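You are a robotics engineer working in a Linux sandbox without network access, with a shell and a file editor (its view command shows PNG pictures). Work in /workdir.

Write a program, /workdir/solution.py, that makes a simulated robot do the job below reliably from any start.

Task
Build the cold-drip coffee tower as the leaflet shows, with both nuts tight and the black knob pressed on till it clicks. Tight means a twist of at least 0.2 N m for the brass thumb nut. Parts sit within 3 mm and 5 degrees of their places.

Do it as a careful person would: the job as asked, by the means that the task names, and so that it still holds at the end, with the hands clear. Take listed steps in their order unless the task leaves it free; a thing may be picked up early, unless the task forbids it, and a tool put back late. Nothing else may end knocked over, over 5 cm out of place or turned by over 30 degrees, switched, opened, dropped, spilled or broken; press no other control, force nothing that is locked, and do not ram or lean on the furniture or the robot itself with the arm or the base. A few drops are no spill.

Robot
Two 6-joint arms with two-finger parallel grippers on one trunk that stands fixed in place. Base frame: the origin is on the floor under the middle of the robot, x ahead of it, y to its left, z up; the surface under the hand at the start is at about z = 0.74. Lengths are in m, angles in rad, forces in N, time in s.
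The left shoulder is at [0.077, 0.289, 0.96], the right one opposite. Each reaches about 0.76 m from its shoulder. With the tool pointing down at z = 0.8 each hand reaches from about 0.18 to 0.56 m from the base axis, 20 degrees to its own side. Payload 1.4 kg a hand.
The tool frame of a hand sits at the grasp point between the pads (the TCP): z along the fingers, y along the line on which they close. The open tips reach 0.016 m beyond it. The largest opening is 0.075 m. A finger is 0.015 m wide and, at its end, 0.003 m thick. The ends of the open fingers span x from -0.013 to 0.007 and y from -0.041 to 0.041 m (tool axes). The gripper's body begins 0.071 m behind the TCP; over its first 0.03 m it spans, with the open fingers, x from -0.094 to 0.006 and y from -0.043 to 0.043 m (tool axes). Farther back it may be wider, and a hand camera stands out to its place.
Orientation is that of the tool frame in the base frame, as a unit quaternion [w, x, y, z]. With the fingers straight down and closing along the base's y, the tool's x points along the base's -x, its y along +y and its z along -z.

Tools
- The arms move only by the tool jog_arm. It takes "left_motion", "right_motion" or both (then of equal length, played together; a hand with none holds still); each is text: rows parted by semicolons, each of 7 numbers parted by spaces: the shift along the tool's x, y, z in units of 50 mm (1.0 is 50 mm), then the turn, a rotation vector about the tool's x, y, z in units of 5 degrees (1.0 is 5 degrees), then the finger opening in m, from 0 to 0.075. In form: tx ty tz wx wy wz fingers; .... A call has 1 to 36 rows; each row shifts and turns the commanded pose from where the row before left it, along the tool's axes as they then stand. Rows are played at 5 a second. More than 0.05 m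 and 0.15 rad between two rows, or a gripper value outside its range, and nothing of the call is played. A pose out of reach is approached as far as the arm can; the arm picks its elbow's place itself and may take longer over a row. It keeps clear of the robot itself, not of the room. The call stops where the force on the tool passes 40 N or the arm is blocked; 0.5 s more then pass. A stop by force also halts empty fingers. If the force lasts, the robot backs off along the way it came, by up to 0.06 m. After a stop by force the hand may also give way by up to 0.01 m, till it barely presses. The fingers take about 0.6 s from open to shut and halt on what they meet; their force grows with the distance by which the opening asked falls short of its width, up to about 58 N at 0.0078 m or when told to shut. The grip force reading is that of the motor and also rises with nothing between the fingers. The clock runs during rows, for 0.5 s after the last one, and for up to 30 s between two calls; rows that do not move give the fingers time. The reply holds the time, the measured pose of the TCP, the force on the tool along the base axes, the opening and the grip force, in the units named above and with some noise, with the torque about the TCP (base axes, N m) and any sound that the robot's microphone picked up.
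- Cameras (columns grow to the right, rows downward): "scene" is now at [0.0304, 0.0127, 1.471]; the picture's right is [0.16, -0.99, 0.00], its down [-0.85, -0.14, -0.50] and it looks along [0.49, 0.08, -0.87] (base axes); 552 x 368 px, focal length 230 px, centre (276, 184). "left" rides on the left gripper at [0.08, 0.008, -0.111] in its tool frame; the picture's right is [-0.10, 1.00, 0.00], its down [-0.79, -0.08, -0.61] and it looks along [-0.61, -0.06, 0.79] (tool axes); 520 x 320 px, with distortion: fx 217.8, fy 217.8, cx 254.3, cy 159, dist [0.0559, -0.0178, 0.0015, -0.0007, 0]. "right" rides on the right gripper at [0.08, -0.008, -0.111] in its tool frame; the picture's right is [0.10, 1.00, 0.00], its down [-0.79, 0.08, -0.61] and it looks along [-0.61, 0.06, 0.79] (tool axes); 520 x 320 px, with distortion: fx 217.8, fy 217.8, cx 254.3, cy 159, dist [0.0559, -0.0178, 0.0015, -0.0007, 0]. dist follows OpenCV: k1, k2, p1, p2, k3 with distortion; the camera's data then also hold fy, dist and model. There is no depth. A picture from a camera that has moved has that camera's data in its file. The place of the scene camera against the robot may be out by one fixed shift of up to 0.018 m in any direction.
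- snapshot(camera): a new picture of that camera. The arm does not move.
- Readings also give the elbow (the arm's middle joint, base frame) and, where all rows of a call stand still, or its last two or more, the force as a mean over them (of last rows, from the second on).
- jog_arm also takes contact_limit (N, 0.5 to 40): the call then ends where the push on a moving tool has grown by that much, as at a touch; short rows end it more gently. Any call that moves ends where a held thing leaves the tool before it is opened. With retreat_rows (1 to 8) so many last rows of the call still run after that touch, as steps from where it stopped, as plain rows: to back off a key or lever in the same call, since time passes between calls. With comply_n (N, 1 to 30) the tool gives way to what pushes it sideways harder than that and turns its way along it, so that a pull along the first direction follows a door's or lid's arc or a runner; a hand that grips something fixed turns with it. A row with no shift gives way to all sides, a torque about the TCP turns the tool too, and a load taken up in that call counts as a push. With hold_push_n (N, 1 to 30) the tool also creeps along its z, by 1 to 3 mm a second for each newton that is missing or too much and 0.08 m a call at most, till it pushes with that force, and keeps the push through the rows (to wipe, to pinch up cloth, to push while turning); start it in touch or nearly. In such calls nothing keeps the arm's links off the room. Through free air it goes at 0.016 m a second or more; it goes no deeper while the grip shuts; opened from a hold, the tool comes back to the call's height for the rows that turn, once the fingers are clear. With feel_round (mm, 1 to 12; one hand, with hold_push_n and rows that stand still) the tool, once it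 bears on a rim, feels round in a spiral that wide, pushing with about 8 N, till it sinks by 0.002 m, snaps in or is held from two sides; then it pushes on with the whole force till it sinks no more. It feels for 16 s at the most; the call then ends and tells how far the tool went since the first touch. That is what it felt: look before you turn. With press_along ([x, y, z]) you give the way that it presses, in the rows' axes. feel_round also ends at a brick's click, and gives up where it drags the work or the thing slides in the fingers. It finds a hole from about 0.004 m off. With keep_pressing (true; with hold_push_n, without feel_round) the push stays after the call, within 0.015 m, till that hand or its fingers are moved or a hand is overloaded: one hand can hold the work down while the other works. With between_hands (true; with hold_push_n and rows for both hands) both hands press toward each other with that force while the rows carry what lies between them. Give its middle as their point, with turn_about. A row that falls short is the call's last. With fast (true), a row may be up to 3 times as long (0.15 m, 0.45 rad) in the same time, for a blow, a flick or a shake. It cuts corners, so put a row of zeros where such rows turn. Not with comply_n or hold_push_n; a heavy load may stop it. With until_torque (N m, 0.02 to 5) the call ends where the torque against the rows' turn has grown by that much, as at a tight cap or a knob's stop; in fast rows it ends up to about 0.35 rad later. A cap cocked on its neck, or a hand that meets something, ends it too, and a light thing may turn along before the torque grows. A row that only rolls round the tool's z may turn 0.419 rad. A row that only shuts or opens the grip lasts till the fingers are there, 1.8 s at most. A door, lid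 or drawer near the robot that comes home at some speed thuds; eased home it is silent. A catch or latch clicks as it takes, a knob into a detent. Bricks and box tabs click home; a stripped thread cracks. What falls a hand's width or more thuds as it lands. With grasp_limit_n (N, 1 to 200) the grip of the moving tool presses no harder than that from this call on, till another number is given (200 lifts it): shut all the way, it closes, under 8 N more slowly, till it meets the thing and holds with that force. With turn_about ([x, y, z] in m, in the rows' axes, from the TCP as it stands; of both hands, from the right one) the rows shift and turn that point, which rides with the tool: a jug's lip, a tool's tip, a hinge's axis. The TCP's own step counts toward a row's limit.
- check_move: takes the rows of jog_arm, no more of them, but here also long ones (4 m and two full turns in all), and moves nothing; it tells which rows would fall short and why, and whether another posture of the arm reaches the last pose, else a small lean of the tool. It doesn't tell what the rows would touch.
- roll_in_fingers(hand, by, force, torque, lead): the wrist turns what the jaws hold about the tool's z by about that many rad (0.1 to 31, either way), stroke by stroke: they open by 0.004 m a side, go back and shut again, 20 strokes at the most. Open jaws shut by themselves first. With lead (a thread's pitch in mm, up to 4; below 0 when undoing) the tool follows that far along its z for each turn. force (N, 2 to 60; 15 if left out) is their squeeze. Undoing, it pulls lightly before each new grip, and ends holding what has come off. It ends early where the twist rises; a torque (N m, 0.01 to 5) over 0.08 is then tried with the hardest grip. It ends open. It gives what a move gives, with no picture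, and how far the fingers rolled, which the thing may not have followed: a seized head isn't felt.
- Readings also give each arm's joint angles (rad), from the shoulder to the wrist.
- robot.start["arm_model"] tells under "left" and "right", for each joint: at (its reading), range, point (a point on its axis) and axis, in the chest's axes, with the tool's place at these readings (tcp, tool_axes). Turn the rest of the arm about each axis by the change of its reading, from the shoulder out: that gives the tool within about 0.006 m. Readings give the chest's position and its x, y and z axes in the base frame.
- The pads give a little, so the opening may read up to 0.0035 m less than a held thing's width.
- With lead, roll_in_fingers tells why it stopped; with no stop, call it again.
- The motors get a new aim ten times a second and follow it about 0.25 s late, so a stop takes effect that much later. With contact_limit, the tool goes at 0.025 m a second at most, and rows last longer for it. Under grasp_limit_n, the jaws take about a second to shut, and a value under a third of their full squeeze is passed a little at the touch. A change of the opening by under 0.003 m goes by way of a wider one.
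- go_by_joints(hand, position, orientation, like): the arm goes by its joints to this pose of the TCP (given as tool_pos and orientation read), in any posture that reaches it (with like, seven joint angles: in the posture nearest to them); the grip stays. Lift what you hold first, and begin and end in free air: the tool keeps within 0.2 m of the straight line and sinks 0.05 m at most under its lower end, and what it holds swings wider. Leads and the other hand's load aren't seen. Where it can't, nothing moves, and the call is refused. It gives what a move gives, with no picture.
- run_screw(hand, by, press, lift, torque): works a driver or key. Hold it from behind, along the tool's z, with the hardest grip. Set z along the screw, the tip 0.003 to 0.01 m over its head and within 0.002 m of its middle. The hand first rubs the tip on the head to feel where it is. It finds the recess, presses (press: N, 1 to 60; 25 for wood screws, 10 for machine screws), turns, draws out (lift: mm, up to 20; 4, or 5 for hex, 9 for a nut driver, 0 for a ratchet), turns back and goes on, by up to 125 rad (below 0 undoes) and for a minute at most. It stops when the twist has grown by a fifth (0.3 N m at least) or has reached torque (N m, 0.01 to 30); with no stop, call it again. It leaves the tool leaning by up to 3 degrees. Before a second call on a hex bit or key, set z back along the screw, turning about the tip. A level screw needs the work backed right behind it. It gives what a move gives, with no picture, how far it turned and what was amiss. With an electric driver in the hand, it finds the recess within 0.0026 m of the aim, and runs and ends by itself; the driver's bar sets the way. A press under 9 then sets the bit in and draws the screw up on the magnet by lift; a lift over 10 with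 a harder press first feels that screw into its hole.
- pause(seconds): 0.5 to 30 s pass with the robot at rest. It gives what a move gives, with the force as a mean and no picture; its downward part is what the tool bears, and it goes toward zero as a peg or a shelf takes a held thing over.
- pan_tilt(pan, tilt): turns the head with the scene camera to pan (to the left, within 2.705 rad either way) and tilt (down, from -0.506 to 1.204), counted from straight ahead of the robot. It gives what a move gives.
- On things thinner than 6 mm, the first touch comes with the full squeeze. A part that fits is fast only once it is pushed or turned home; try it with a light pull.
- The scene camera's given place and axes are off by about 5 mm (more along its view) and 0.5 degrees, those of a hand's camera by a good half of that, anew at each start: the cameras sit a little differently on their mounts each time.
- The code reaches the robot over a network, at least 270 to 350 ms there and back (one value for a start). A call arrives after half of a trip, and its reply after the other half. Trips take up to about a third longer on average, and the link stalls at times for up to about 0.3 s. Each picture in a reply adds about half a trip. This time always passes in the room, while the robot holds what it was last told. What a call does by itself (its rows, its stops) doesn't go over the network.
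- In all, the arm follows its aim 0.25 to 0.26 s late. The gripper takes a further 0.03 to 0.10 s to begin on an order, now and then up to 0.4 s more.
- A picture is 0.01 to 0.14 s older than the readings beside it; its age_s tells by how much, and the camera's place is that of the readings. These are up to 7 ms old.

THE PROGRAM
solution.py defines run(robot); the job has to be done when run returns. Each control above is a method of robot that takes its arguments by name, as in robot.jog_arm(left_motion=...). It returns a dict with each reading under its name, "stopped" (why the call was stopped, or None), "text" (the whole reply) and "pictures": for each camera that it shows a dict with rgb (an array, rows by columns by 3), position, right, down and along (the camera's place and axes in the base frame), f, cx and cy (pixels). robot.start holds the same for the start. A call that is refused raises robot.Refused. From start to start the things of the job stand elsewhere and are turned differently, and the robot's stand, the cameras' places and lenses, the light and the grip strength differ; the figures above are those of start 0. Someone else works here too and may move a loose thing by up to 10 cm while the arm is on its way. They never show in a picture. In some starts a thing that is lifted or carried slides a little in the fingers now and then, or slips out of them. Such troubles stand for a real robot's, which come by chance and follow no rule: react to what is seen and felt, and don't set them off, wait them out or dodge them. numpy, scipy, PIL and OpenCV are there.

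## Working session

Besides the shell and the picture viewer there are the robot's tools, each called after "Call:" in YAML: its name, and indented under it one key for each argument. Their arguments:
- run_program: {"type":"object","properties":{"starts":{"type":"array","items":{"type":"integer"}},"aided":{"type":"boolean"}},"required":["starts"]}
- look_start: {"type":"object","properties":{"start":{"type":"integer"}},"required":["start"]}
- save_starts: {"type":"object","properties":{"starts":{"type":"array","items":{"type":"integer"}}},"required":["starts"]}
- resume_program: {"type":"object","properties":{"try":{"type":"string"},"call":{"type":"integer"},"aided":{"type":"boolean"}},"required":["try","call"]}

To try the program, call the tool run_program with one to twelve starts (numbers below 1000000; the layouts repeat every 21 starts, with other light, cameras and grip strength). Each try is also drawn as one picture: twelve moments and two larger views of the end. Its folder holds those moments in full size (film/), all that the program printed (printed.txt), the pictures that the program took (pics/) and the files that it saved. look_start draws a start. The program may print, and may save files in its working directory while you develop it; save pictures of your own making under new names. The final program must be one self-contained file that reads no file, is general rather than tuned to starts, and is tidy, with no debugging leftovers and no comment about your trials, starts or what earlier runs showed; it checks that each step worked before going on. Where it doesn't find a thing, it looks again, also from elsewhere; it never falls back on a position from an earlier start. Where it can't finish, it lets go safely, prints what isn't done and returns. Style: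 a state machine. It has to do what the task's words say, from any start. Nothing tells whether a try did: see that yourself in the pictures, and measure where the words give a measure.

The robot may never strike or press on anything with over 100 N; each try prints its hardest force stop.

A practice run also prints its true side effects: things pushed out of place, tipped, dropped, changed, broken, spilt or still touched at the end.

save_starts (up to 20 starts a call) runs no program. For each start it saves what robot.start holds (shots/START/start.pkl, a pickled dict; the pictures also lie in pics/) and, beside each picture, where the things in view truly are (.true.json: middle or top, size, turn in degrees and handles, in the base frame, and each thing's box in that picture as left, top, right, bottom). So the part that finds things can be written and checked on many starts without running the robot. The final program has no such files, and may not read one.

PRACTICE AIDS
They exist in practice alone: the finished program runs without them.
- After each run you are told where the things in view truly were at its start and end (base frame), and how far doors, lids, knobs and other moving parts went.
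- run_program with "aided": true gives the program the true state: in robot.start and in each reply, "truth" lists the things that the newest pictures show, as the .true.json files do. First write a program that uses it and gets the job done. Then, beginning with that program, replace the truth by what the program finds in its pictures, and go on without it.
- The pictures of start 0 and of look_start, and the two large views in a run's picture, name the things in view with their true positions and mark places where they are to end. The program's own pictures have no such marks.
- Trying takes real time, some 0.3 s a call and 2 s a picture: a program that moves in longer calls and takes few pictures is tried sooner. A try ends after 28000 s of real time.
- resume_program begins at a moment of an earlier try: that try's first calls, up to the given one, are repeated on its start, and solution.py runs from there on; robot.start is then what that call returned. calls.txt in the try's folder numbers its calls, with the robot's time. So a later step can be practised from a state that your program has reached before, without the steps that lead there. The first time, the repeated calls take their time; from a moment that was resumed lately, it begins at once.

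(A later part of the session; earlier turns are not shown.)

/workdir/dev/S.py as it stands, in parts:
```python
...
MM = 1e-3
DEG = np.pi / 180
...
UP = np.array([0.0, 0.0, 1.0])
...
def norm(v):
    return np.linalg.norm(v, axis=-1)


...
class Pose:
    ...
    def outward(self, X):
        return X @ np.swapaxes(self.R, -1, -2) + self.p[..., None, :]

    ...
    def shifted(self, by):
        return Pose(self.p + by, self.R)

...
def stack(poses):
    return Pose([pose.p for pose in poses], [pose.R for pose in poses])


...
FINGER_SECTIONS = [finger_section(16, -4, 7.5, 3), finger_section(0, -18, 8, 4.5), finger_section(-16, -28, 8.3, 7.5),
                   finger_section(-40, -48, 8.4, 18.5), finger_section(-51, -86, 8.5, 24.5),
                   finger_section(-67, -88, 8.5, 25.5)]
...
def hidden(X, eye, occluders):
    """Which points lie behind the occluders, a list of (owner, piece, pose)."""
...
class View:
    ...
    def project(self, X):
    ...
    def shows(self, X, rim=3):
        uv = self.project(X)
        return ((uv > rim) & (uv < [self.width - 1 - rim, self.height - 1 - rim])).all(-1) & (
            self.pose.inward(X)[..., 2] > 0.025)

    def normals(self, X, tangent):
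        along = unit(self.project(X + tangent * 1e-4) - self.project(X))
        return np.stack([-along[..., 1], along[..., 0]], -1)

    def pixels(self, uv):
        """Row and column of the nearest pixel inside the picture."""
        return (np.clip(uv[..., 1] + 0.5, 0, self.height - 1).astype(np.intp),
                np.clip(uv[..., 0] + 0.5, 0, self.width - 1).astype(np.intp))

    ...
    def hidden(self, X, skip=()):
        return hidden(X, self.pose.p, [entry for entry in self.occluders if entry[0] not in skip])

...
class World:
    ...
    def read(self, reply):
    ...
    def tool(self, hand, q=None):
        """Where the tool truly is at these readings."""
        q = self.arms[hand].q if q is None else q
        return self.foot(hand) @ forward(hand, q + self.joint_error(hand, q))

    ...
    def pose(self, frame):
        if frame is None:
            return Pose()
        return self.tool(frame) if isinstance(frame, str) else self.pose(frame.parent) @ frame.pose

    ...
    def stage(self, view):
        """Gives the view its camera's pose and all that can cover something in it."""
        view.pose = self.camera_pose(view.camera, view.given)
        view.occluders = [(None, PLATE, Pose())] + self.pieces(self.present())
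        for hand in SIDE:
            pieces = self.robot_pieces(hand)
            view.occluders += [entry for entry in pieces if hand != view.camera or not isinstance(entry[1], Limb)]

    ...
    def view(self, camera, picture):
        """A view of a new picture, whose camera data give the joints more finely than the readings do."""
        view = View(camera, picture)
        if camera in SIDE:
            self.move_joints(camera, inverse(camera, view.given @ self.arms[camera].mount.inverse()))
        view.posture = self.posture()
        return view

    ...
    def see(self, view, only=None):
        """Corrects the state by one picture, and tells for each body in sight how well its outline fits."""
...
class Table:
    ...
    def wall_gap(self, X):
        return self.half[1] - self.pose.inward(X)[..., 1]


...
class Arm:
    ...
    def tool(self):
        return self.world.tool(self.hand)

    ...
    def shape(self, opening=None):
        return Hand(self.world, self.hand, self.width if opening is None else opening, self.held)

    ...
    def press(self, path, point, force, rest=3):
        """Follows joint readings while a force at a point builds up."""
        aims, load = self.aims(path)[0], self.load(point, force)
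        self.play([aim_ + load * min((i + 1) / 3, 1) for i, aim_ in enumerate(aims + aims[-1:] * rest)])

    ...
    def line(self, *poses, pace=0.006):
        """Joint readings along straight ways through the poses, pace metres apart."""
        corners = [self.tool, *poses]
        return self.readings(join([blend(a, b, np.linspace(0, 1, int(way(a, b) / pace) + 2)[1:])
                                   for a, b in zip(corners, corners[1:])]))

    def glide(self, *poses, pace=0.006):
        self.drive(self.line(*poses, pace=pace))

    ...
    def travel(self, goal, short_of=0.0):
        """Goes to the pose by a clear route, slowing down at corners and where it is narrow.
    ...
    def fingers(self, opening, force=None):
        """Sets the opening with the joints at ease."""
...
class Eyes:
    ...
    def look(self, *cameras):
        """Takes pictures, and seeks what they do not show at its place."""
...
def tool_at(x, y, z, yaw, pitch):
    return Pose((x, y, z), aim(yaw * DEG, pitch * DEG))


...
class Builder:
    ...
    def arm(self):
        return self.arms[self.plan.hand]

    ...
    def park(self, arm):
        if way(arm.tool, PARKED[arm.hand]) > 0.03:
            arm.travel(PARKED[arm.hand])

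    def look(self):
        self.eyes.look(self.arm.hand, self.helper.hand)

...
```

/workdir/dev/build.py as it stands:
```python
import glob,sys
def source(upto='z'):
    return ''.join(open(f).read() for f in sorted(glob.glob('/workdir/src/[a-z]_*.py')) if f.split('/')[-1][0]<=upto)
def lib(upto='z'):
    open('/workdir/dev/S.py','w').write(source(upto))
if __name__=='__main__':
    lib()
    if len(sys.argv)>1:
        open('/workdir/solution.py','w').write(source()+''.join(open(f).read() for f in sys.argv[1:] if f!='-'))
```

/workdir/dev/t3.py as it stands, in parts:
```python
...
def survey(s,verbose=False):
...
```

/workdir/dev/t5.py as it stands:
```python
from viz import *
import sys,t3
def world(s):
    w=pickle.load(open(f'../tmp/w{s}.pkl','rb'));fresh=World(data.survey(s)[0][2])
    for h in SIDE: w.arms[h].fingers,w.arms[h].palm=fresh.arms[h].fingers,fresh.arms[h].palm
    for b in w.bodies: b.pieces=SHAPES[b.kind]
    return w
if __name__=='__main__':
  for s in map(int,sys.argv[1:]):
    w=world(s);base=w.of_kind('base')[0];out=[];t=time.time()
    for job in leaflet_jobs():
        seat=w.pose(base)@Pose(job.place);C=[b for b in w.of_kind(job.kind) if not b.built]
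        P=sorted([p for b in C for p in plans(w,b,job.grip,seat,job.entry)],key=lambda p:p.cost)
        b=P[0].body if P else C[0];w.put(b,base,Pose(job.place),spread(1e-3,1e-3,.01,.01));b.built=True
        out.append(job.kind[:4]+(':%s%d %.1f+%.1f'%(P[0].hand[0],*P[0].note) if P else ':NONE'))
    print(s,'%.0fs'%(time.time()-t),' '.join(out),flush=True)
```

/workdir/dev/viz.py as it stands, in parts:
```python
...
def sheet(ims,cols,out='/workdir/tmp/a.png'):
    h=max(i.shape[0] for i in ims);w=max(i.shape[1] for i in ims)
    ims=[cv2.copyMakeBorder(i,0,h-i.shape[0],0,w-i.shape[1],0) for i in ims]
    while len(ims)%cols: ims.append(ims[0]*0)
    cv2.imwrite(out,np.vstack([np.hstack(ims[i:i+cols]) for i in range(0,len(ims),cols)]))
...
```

View /workdir/tmp/a.png

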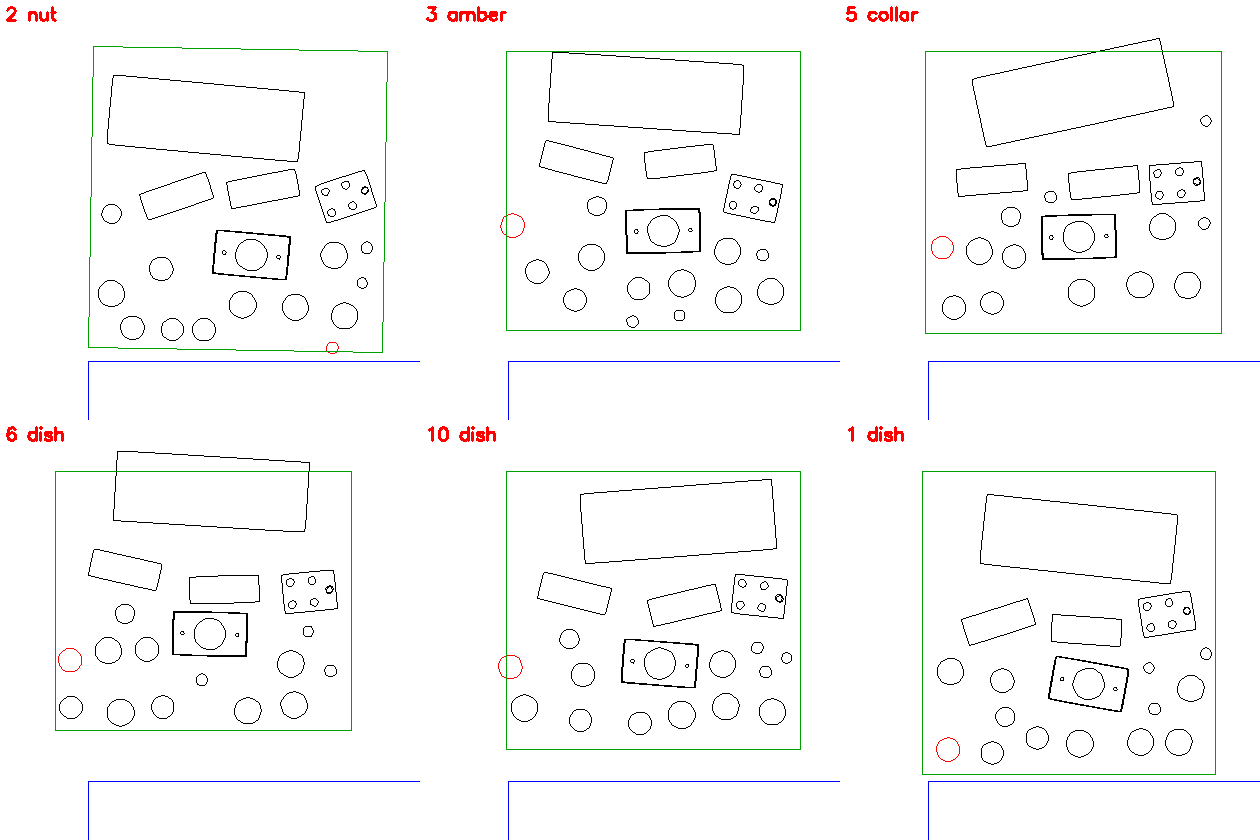

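```bash
cd /workdir/dev; cat t3.py | head -50; cat > t13.py <<'E'
from t5 import *
ims=[]
for s in (3,10,6,1):
    w=world(s);rec=data.survey(s);n=0
    for nm,kw,r in rec[1:]:
        if 'left_tool_pos' in r: w.read(r)
        if nm=='snapshot' and kw['camera'] in('scene','left') and n<3:
            v=w.view(kw['camera'],r['pictures'][kw['camera']]);w.stage(v);n+=1
            im=v.rgb[:,:,::-1].copy();im=(255*(im/255.)**.7).astype(np.uint8);T=w.table
            X=T.pose.outward(np.c_[np.linspace(-1,1,60)*T.half[0],np.full(60,T.half[1]),np.zeros(60)])
            for p in v.project(X[v.shows(X)]): cv2.circle(im,(int(p[0]+.5),int(p[1]+.5)),1,(0,0,255),-1)
            ims.append(im if v.camera=='scene' else im[::-1,::-1].copy())
sheet(ims,3)
E
python3 t13.py
```

```text
from viz import *
import sys
COUNT={'shelf':2,'collar':2,'nut':2}
def survey(s,verbose=False):
    rec=data.survey(s);w=World(rec[0][2])
    for k in PROBES:
        for i in range(COUNT.get(k,1)): w.add(k)
    rack=w.of_kind('rack')[0]
    for x,y in PEGS: w.put(w.add('pillar'),rack,Pose((x*MM,y*MM,RACK_TOP*MM)),spread(4e-4,1e-4,4e-3,1e-3))
    w.put(w.add('needle'),rack,Pose(np.r_[SOCKET,SOCKET_TOP]*MM),spread(4e-4,1e-4,8e-3,1e-3))
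    V=[];fits={}
    def seek(views):
        t=time.time();F=Finder(w,views);tb=F.table();ok=tb.inside(grid_points(0))>-0.01
        for b in w.bodies:
            if not b.known:
                r=F.find(b,ok)
                if verbose or not r: print('  ',len(views),b.kind,r,F.log)
        if verbose: print(time.time()-t,tb.pose.p,tb.pose.yaw,tb.half)
        return tb
    def see(v):
        for b,x in w.see(v).items(): fits.setdefault(b,[]).append(x.fit)
    pend=[]
    def each(v):
        V.append(v)
        if len(V)==3:
            seek([v]);see(v);see(V[0]);see(V[1])
        elif len(V)>3: see(v)
    replay(w,rec,each)
    for b in w.bodies:
        if b.known and b.parent is None and np.median(fits.get(b,[0]))<.35: print('   drop',b.kind,np.round(fits.get(b,[0]),1));b.known=False
    w.table=seek(V)
    T=data.truth(s);E=[]
    for k,x,y,yaw in T:
        d=[w.pose(b).p[:2]-[x,y] for b in w.of_kind(k) if b.known]
        E.append(min(d,key=norm) if d else [1,1])
    E=np.array(E)*1e3;m=np.median(E,0)
    print(s,'shift',m,'worst',T[norm(E-m).argmax()][0],'%.1f'%norm(E-m).max(),'table',w.table.half,'%.2f'%w.table.pose.yaw,'low fits',[(b.kind,round(float(np.median(f)),2)) for b,f in fits.items() if np.median(f)<.5])
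    w.restage(V[2]);return w,V
if __name__=='__main__':
    ims=[]
    for s in map(int,sys.argv[1:]):
        w,V=survey(s,len(sys.argv)==2);v=V[2];w.set_posture(v.posture);im=draw(w,v,None,2)
        c=w.table.pose.outward(np.array([[a*w.table.half[0],b*w.table.half[1],0] for a,b in((1,1),(1,-1),(-1,-1),(-1,1))]))
        cv2.polylines(im,[(v.project(c)*2).astype(int)],True,(0,255,255));ims.append(im[60:620,240:880])
        pickle.dump(w,open(f'../tmp/w{s}.pkl','wb'))
    sheet(ims,3,'../tmp/s%s.png'%sys.argv[1])
```

View /workdir/tmp/a.png

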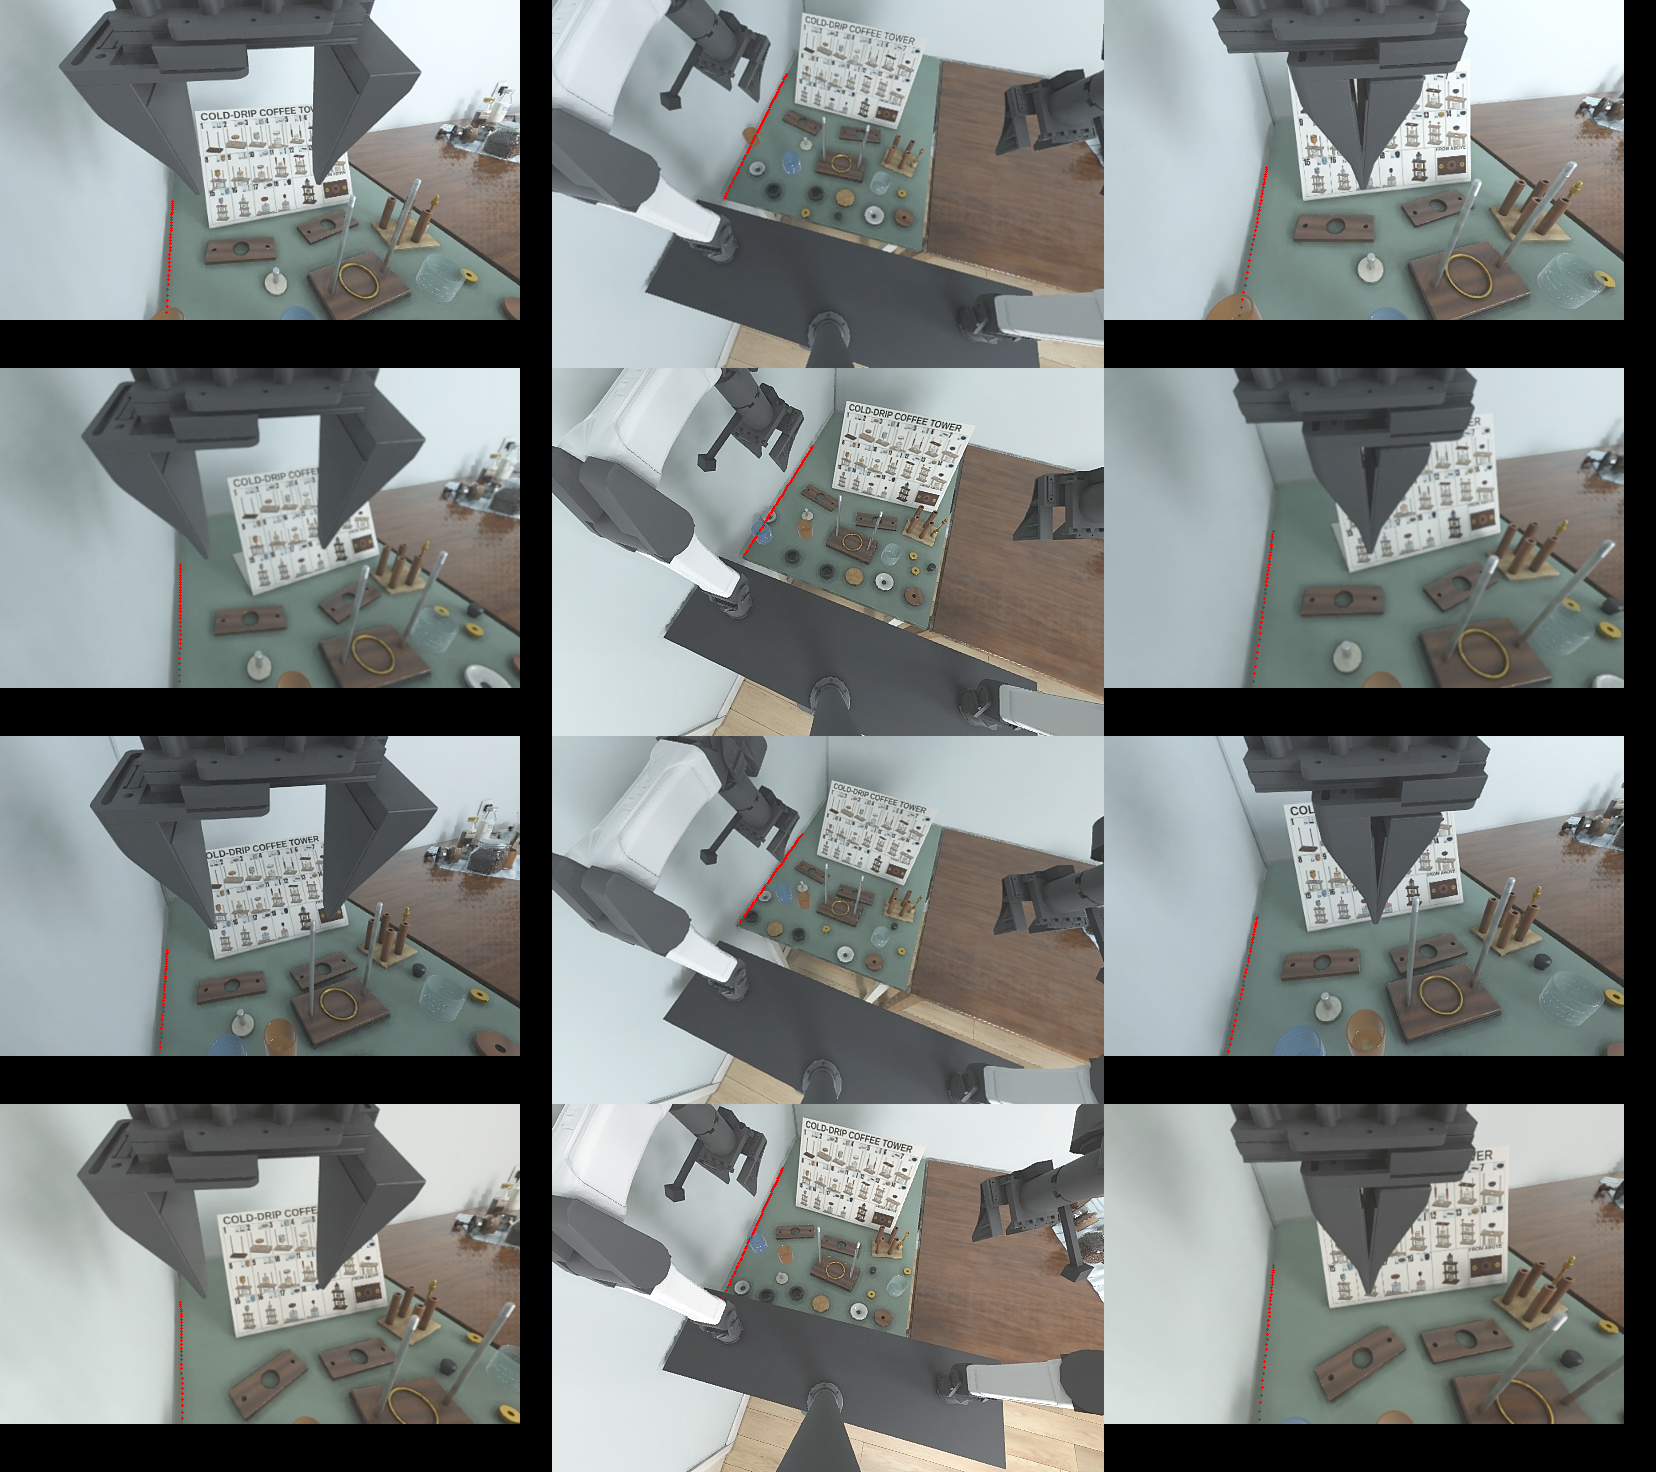

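```bash
cd /workdir/dev; cat > t14.py <<'E'
from t5 import *
ims=[]
for s in (10,6,3):
    w=world(s);rec=data.survey(s);V=[]
    for nm,kw,r in rec[1:]:
        if 'left_tool_pos' in r: w.read(r)
        if nm=='snapshot':
            v=w.view(kw['camera'],r['pictures'][kw['camera']]);w.stage(v);V.append(v)
    T=w.table;print(s,T.pose.p,T.pose.yaw,T.half,[v.camera for v in V])
    for v in (V[2],V[0],V[1]):
        im=v.rgb[:,:,::-1].astype(np.float32);g=cv2.GaussianBlur(im,(0,0),12);im=np.clip(128+5*(im-g),0,255).astype(np.uint8)
        for d,c in ((0,(0,0,255)),(.05,(0,200,0)),(.1,(255,0,0))):
            X=T.pose.outward(np.c_[np.linspace(-3,1,40)*T.half[0],np.full(40,T.half[1]+d),np.full(40,-.74)])
            if v.camera=='scene':
                for p in v.project(X[v.shows(X)]): cv2.circle(im,(int(p[0]+.5),int(p[1]+.5)),1,c,-1)
        ims.append(im if v.camera=='scene' else im[::-1,::-1].copy())
sheet(ims,3)
E
python3 t14.py
```

```text
10 [0.53 0.11 0.74] 0.0 [0.31 0.32] ['left', 'right', 'scene', 'left', 'right', 'left', 'right', 'left', 'right']
6 [0.55 0.17 0.74] 0.0 [0.29 0.33] ['left', 'right', 'scene', 'left', 'right', 'left', 'right', 'left', 'right']
3 [0.53 0.11 0.74] 0.0 [0.31 0.32] ['left', 'right', 'scene', 'left', 'right', 'left', 'right', 'left', 'right']
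```

View /workdir/tmp/a.png

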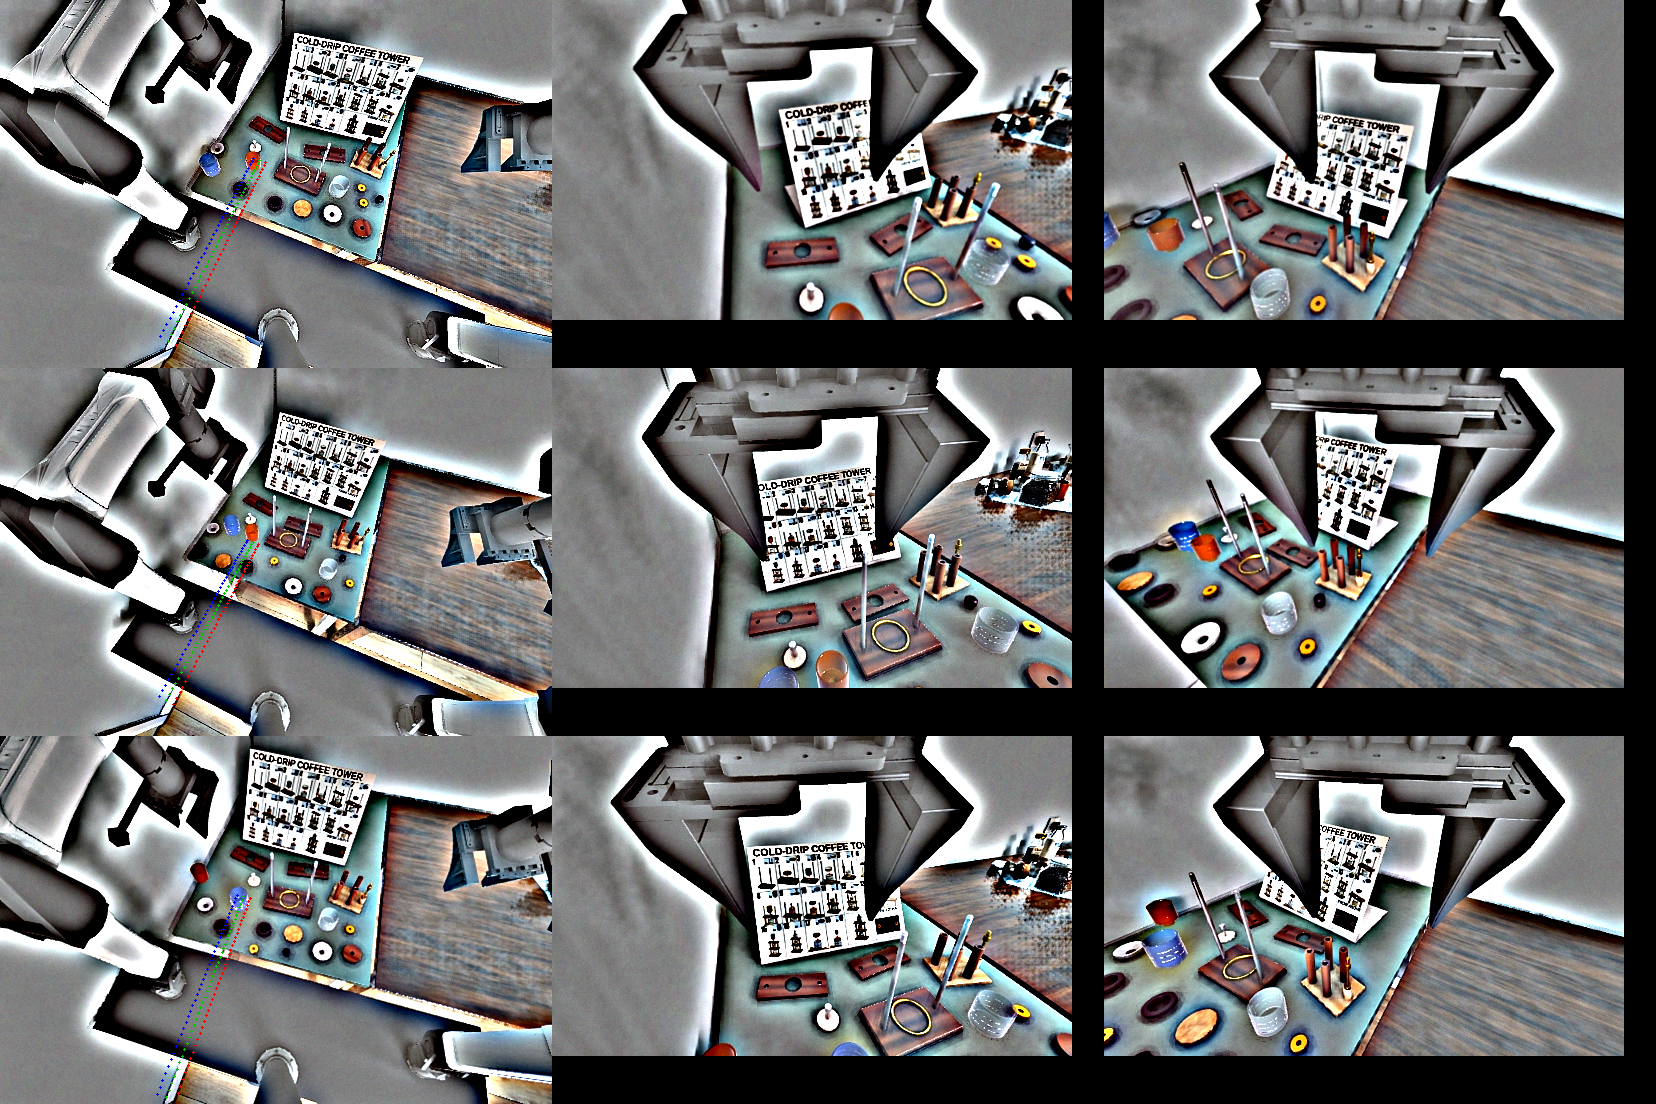

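```bash
cd /workdir/dev; cat > t15.py <<'E'
from t5 import *
ims=[]
def views(s):
    w=world(s);rec=data.survey(s);V=[]
    for nm,kw,r in rec[1:]:
        if 'left_tool_pos' in r: w.read(r)
        if nm=='snapshot':
            v=w.view(kw['camera'],r['pictures'][kw['camera']]);w.see(v);w.stage(v);V.append(v)
    return w,V
for s in (10,6,3,1,5,13,17,0):
    w,V=views(s);T=w.table
    xs=np.arange(.75,1.0,.002);ys=T.pose.p[1]+T.half[1]+np.arange(-.03,.12,.002);zs=np.arange(.77,1.3,.006)
    G=np.stack(np.meshgrid(xs,ys,zs,indexing='ij'),-1);tot=0;layers=[]
    for v in V:
        X=G.reshape(-1,3);uv=v.project(X);ok=v.shows(X);n=v.normals(X,UP+0*X);r,c=v.pixels(uv)
        grey=v.rgb.astype(np.float32).mean(2);flat=cv2.dilate(norm(v.gx)+norm(v.gy),np.ones((5,5)))<14
        ok&=flat[r,c]&(grey[r,c]>110)
        g=(v.gx[r,c,0]*n[:,0]+v.gy[r,c,0]*n[:,1])*ok
        L=abs(g.reshape(G.shape[:3]).sum(2))/(ok.reshape(G.shape[:3]).sum(2)+15);layers.append(L)
    S_=np.sum([np.minimum(L,2.5) for L in layers],0);i,j=np.unravel_index(S_.argmax(),S_.shape)
    # precise table edges
    E=[]
    for side in (1,-1):
        ds=np.arange(-.03,.03,.001);sc=0*ds
        for v in V:
            for k,d in enumerate(ds):
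                X=T.pose.outward(np.c_[np.linspace(-.8,.5,60)*T.half[0],np.full(60,side*(T.half[1]+d)),np.zeros(60)]);ok=v.shows(X)
                if ok.any():
                    X=X[ok];X=X[~v.hidden(X)];r,c=v.pixels(v.project(X));sc[k]+=np.minimum(norm(v.gx[r,c])+norm(v.gy[r,c]),12).sum()
        E.append(ds[sc.argmax()])
    print(s,'corner x %.3f y-edge %.1f'%(xs[i],(ys[j]-T.pose.p[1]-T.half[1])/MM),'edges',np.array(E)/MM,'half',T.half/MM,'yaw %.1f'%(T.pose.yaw/DEG),T.pose.p[:2]/MM)
    ims.append(cv2.resize(np.uint8(255*S_/S_.max())[::-1,::-1],None,fx=3,fy=3)[...,None].repeat(3,2))
sheet(ims,8)
E
python3 t15.py
```

```text
10 corner x 0.992 y-edge 16.0 edges [16.  1.] half [306.  322.5] yaw 0.0 [531.  106.5]
6 corner x 0.994 y-edge 4.0 edges [14.  0.] half [285.  325.5] yaw 0.0 [552.  172.5]
3 corner x 0.998 y-edge 34.0 edges [14.  2.] half [307.5 322.5] yaw 0.0 [529.5 106.5]
1 corner x 0.976 y-edge 26.0 edges [16.  3.] half [333.  322.5] yaw 0.0 [504.  115.5]
5 corner x 0.868 y-edge -2.0 edges [15.  0.] half [310.5 325.5] yaw 0.0 [526.5 106.5]
13 corner x 0.994 y-edge 36.0 edges [12.  1.] half [283.5 325.5] yaw 0.0 [553.5 166.5]
17 corner x 0.976 y-edge 0.0 edges [16. 16.] half [310.5 324. ] yaw 0.0 [526.5 216. ]
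0 corner x 0.810 y-edge 10.0 edges [17. 18.] half [307.5 322.5] yaw 0.0 [529.5 106.5]
```

View /workdir/tmp/a.png

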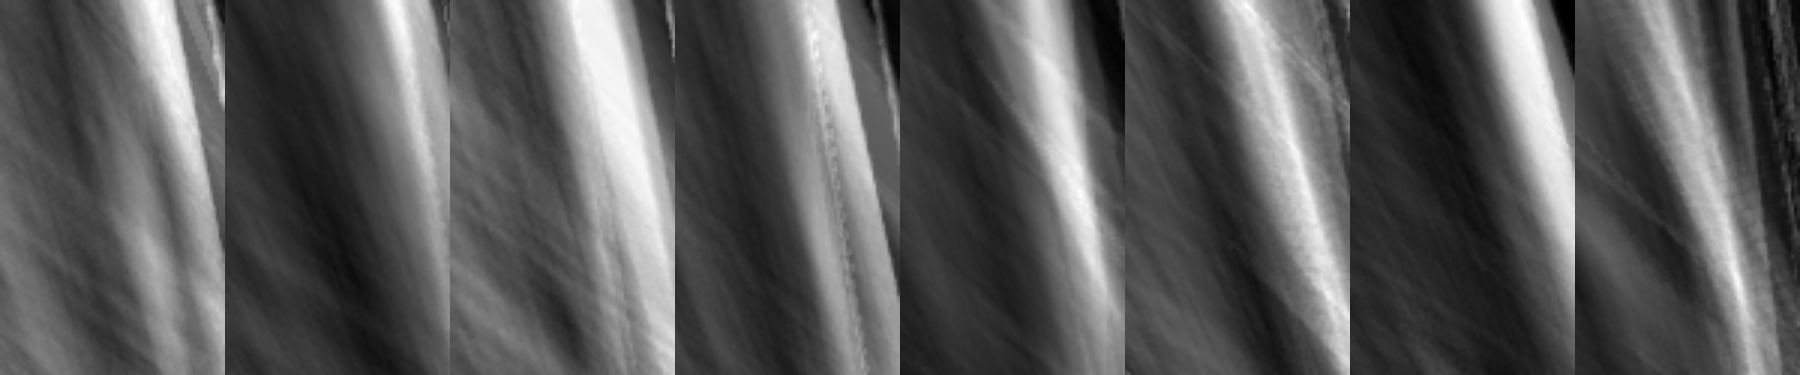

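```bash
cd /workdir/dev; cat > t16.py <<'E'
from t5 import *
import pickle
ims=[]
def views(s):
    w=world(s);rec=data.survey(s);V=[]
    for nm,kw,r in rec[1:]:
        if 'left_tool_pos' in r: w.read(r)
        if nm=='snapshot':
            v=w.view(kw['camera'],r['pictures'][kw['camera']]);w.see(v);w.stage(v);V.append(v)
    return w,V
for s in (10,6,3,1,5,13,17,0):
    w,V=views(s);T=w.table
    xs=np.arange(.75,1.1,.002);ys=T.pose.p[1]+T.half[1]+np.arange(-.03,.12,.002);zs=np.arange(.77,1.3,.006)
    G=np.stack(np.meshgrid(xs,ys,zs,indexing='ij'),-1);layers={}
    for v in V:
        X=G.reshape(-1,3);uv=v.project(X);ok=v.shows(X,6);r,c=v.pixels(uv)
        grey=v.rgb.astype(np.float32).mean(2);flat=cv2.dilate(norm(v.gx)+norm(v.gy),np.ones((9,9)))<16
        ridge=cv2.GaussianBlur(grey,(0,0),2.2)-cv2.GaussianBlur(grey,(0,0),.7)
        ok&=flat[r,c]&(grey[r,c]>110)
        L=(ridge[r,c]*ok).reshape(G.shape[:3]).sum(2)/(ok.reshape(G.shape[:3]).sum(2)+10);layers[v.camera]=layers.get(v.camera,0)+L
    C=np.stack([np.clip(layers[k]/layers[k].max(),0,1) for k in ('scene','left','right')],-1);S_=C.sum(2);i,j=np.unravel_index(S_.argmax(),S_.shape)
    print(s,'corner x %.3f y-edge %.1f'%(xs[i],(ys[j]-T.pose.p[1]-T.half[1])/MM),C[i,j],'table front',T.pose.p[0]-T.half[0])
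    ims.append(cv2.resize(np.uint8(255*C)[::-1,::-1],None,fx=2.5,fy=2.5))
sheet(ims,8)
E
python3 t16.py
```

```text
10 corner x 1.086 y-edge -26.0 [0.   0.13 0.98] table front 0.22500014305114746
6 corner x 0.766 y-edge 96.0 [0.   0.91 0.84] table front 0.2669999599456787
3 corner x 0.996 y-edge 12.0 [0.81 0.92 0.19] table front 0.22200000286102295
1 corner x 0.808 y-edge 112.0 [0.   0.95 0.07] table front 0.17100000381469727
5 corner x 1.028 y-edge 26.0 [0.94 0.85 0.07] table front 0.21599999070167542
13 corner x 0.980 y-edge 22.0 [0.   0.7  0.82] table front 0.26999998092651367
17 corner x 0.750 y-edge -30.0 [nan  0.  0.] table front 0.21599999070167542
0 corner x 0.866 y-edge 18.0 [0.82 0.86 0.  ] table front 0.22200000286102295/workdir/dev/t16.py:21: RuntimeWarning: invalid value encountered in divide
  C=np.stack([np.clip(layers[k]/layers[k].max(),0,1) for k in ('scene','left','right')],-1);S_=C.sum(2);i,j=np.unravel_index(S_.argmax(),S_.shape)
/workdir/dev/t16.py:23: RuntimeWarning: invalid value encountered in cast
  ims.append(cv2.resize(np.uint8(255*C)[::-1,::-1],None,fx=2.5,fy=2.5))
```

View /workdir/tmp/a.png

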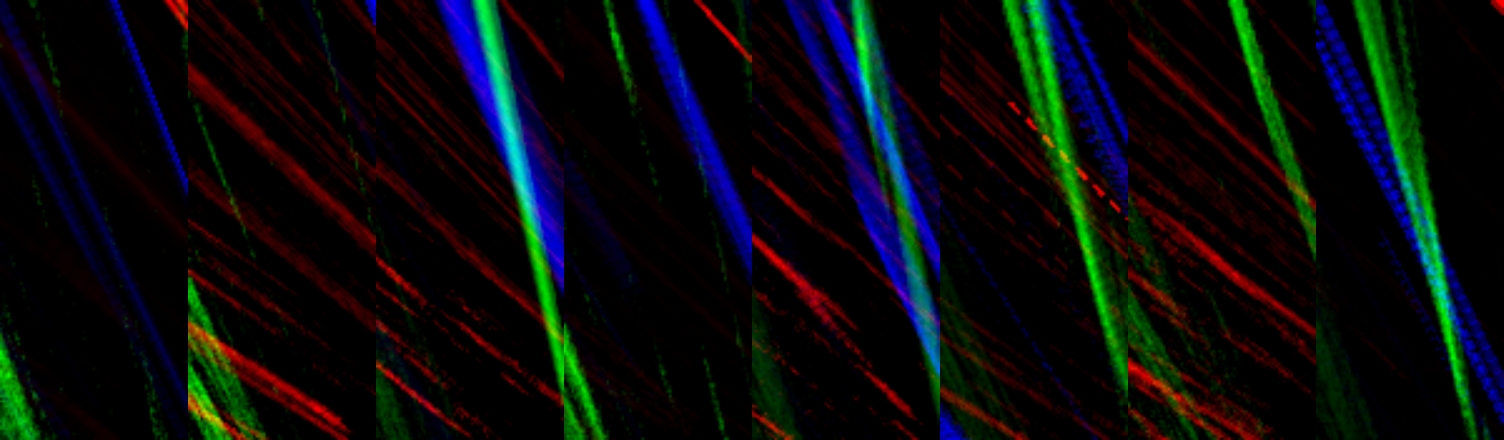

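```bash
cd /workdir/dev; cat > x.py <<'E'
def PREPARE(b):
    def go():
        b.survey();w=b.world;arm=b.arms['left'];T=w.table;b.park(b.arms['right'])
        edge=T.pose.p[1]+T.half[1]
        arm.fingers(0.0)
        for x in (.36,.5):
            start=tool_at(x,edge-.03,.9,80,65)
            arm.travel(start);b.eyes.look('left','scene');out=[]
            for i in range(1,18):
                goal=start.shifted([0,.004*i,0]);arm.press(arm.line(goal,pace=.004),goal.p,[0,0,0],rest=1)
                tip=arm.tool.outward(np.array(FINGER_SECTIONS[0])*MM)
                out.append(-T.wall_gap(tip).min()/MM)
                if (goal.p-arm.tool.p)[1]>.009: break
            print('wall',x,np.array(out[-6:]),'edge %.1f yaw %.1f half %.1f'%(edge/MM,T.pose.yaw/DEG,T.half[1]/MM))
            arm.glide(start)
    return go
E
python3 build.py harness.py x.py
```

```text
(no output)
```

Call:
run_program:
  starts: [24,31,27]
  aided: true

```text
start 24: the program ran to its end; ended at 84 s after 45 calls; force stops 0; side effects: none; picture: runs/026_start24/film.png
truly, at the start (base frame, m): tower base middle [0.439, 0.087, 0.857], turned -88.0 degrees; cork mat middle [0.323, 0.045, 0.745], turned -76.0 degrees; glass carafe middle [0.394, -0.055, 0.769], turned -83.0 degrees; white funnel lid middle [0.287, -0.057, 0.747], turned -86.0 degrees; wooden pillar middle [0.495, -0.066, 0.793], turned -101.0 degrees; wooden pillar middle [0.486, -0.113, 0.793], turned -101.0 degrees; wooden pillar middle [0.542, -0.075, 0.793], turned -101.0 degrees; wooden pillar middle [0.533, -0.122, 0.793], turned -101.0 degrees; tower shelf middle [0.591, 0.052, 0.745], turned -83.0 degrees; black collar middle [0.312, 0.141, 0.748], turned -36.0 degrees; tower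 shelf middle [0.588, 0.28, 0.745], turned 76.0 degrees; black collar middle [0.284, 0.28, 0.748], turned -178.0 degrees; amber grounds cylinder middle [0.448, 0.419, 0.773], turned -38.0 degrees; ceramic filter disc middle [0.492, 0.234, 0.761], turned 171.0 degrees; steel drip dish middle [0.347, 0.364, 0.747], turned 8.0 degrees; blue water flask middle [0.379, 0.245, 0.779], turned -170.0 degrees
truly, at the end (base frame, m): tower base middle [0.439, 0.087, 0.857], turned -88.0 degrees; cork mat middle [0.323, 0.045, 0.745], turned -76.0 degrees; glass carafe middle [0.394, -0.055, 0.769], turned -83.0 degrees; white funnel lid middle [0.287, -0.057, 0.747], turned -86.0 degrees; wooden pillar middle [0.495, -0.066, 0.793], turned -101.0 degrees; wooden pillar middle [0.486, -0.113, 0.793], turned -101.0 degrees; wooden pillar middle [0.542, -0.075, 0.793], turned -101.0 degrees; wooden pillar middle [0.533, -0.122, 0.793], turned -101.0 degrees; tower shelf middle [0.591, 0.052, 0.745], turned -83.0 degrees; black collar middle [0.312, 0.141, 0.748], turned -36.0 degrees; tower shelf middle [0.588, 0.28, 0.745], turned 76.0 degrees; black collar middle [0.284, 0.28, 0.748], turned -178.0 degrees; amber grounds cylinder middle [0.448, 0.419, 0.773], turned -38.0 degrees; ceramic filter disc middle [0.492, 0.234, 0.761], turned 171.0 degrees; steel drip dish middle [0.347, 0.364, 0.747], turned 8.0 degrees; blue water flask middle [0.379, 0.245, 0.779], turned -170.0 degrees
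wall 0.36 [ 7.5 10.9 14.3 14.7 15.2 15.9] edge 430.5 yaw -0.4 half 323.8
wall 0.5 [ 6.8 12.  14.5 14.9 15.4 15.7] edge 430.5 yaw -0.4 half 323.8

start 31: the program ran to its end; ended at 83 s after 47 calls; force stops 0; side effects: none; picture: runs/026_start31/film.png
truly, at the start (base frame, m): tower base middle [0.409, 0.093, 0.857], turned 85.0 degrees; cork mat middle [0.296, 0.046, 0.745], turned -105.0 degrees; glass carafe middle [0.407, -0.044, 0.769], turned -107.0 degrees; white funnel lid middle [0.313, -0.051, 0.747], turned 45.0 degrees; wooden pillar middle [0.536, -0.083, 0.793], turned -96.0 degrees; wooden pillar middle [0.531, -0.13, 0.793], turned -96.0 degrees; wooden pillar middle [0.584, -0.088, 0.793], turned -96.0 degrees; wooden pillar middle [0.579, -0.136, 0.793], turned -96.0 degrees; tower shelf middle [0.536, 0.04, 0.745], turned -77.0 degrees; black collar middle [0.277, 0.137, 0.748], turned -8.0 degrees; tower shelf middle [0.563, 0.282, 0.745], turned -104.0 degrees; black collar middle [0.283, 0.268, 0.748], turned 97.0 degrees; amber grounds cylinder middle [0.384, 0.263, 0.773], turned -8.0 degrees; ceramic filter disc middle [0.462, 0.293, 0.761], turned 81.0 degrees; steel drip dish middle [0.402, 0.424, 0.747], turned -111.0 degrees; blue water flask middle [0.311, 0.392, 0.779], turned -19.0 degrees
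truly, at the end (base frame, m): tower base middle [0.409, 0.093, 0.857], turned 85.0 degrees; cork mat middle [0.296, 0.046, 0.745], turned -105.0 degrees; glass carafe middle [0.407, -0.044, 0.769], turned -107.0 degrees; white funnel lid middle [0.313, -0.051, 0.747], turned 45.0 degrees; wooden pillar middle [0.536, -0.083, 0.793], turned -96.0 degrees; wooden pillar middle [0.531, -0.13, 0.793], turned -96.0 degrees; wooden pillar middle [0.584, -0.088, 0.793], turned -96.0 degrees; wooden pillar middle [0.579, -0.136, 0.793], turned -96.0 degrees; tower shelf middle [0.536, 0.04, 0.745], turned -77.0 degrees; black collar middle [0.277, 0.137, 0.748], turned -8.0 degrees; tower shelf middle [0.563, 0.282, 0.745], turned -104.0 degrees; black collar middle [0.283, 0.268, 0.748], turned 97.0 degrees; amber grounds cylinder middle [0.384, 0.263, 0.773], turned -8.0 degrees; ceramic filter disc middle [0.462, 0.293, 0.761], turned 81.0 degrees; steel drip dish middle [0.402, 0.424, 0.747], turned -111.0 degrees; blue water flask middle [0.311, 0.392, 0.779], turned -19.0 degrees
wall 0.36 [12.4 16.7 17.4 18.  18.3 19.2] edge 432.0 yaw 0.0 half 324.0
wall 0.5 [11.6 15.4 17.8 18.3 18.6 18.7] edge 432.0 yaw 0.0 half 324.0

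start 27: the program ran to its end; ended at 83 s after 45 calls; force stops 0; side effects: none; picture: runs/026_start27/film.png
truly, at the start (base frame, m): tower base middle [0.479, 0.146, 0.857], turned -92.0 degrees; cork mat middle [0.306, 0.343, 0.745], turned -44.0 degrees; glass carafe middle [0.412, -0.033, 0.769], turned -167.0 degrees; white funnel lid middle [0.309, 0.062, 0.747], turned -137.0 degrees; wooden pillar middle [0.543, -0.036, 0.793], turned -85.0 degrees; wooden pillar middle [0.547, -0.084, 0.793], turned -85.0 degrees; wooden pillar middle [0.591, -0.032, 0.793], turned -85.0 degrees; wooden pillar middle [0.595, -0.08, 0.793], turned -85.0 degrees; tower shelf middle [0.576, 0.114, 0.745], turned -88.0 degrees; black collar middle [0.317, 0.25, 0.748], turned -130.0 degrees; tower shelf middle [0.619, 0.332, 0.745], turned -103.0 degrees; black collar middle [0.317, 0.451, 0.748], turned -104.0 degrees; amber grounds cylinder middle [0.444, 0.284, 0.773], turned -94.0 degrees; ceramic filter disc middle [0.523, 0.332, 0.761], turned -98.0 degrees; steel drip dish middle [0.421, 0.453, 0.747], turned 69.0 degrees; blue water flask middle [0.442, 0.369, 0.779], turned 99.0 degrees
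truly, at the end (base frame, m): tower base middle [0.479, 0.146, 0.857], turned -92.0 degrees; cork mat middle [0.306, 0.343, 0.745], turned -44.0 degrees; glass carafe middle [0.412, -0.033, 0.769], turned -167.0 degrees; white funnel lid middle [0.309, 0.062, 0.747], turned -137.0 degrees; wooden pillar middle [0.543, -0.036, 0.793], turned -85.0 degrees; wooden pillar middle [0.547, -0.084, 0.793], turned -85.0 degrees; wooden pillar middle [0.591, -0.032, 0.793], turned -85.0 degrees; wooden pillar middle [0.595, -0.08, 0.793], turned -85.0 degrees; tower shelf middle [0.576, 0.114, 0.745], turned -88.0 degrees; black collar middle [0.317, 0.25, 0.748], turned -130.0 degrees; tower shelf middle [0.619, 0.332, 0.745], turned -103.0 degrees; black collar middle [0.317, 0.451, 0.748], turned -104.0 degrees; amber grounds cylinder middle [0.444, 0.284, 0.773], turned -94.0 degrees; ceramic filter disc middle [0.523, 0.332, 0.761], turned -98.0 degrees; steel drip dish middle [0.421, 0.453, 0.747], turned 69.0 degrees; blue water flask middle [0.442, 0.369, 0.779], turned 99.0 degrees
wall 0.36 [ 8.6 12.7 13.  13.5 14.  14.2] edge 498.0 yaw 0.0 half 325.5
wall 0.5 [ 8.  10.9 15.3 15.6 15.9 16.4] edge 498.0 yaw 0.0 half 325.5
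```

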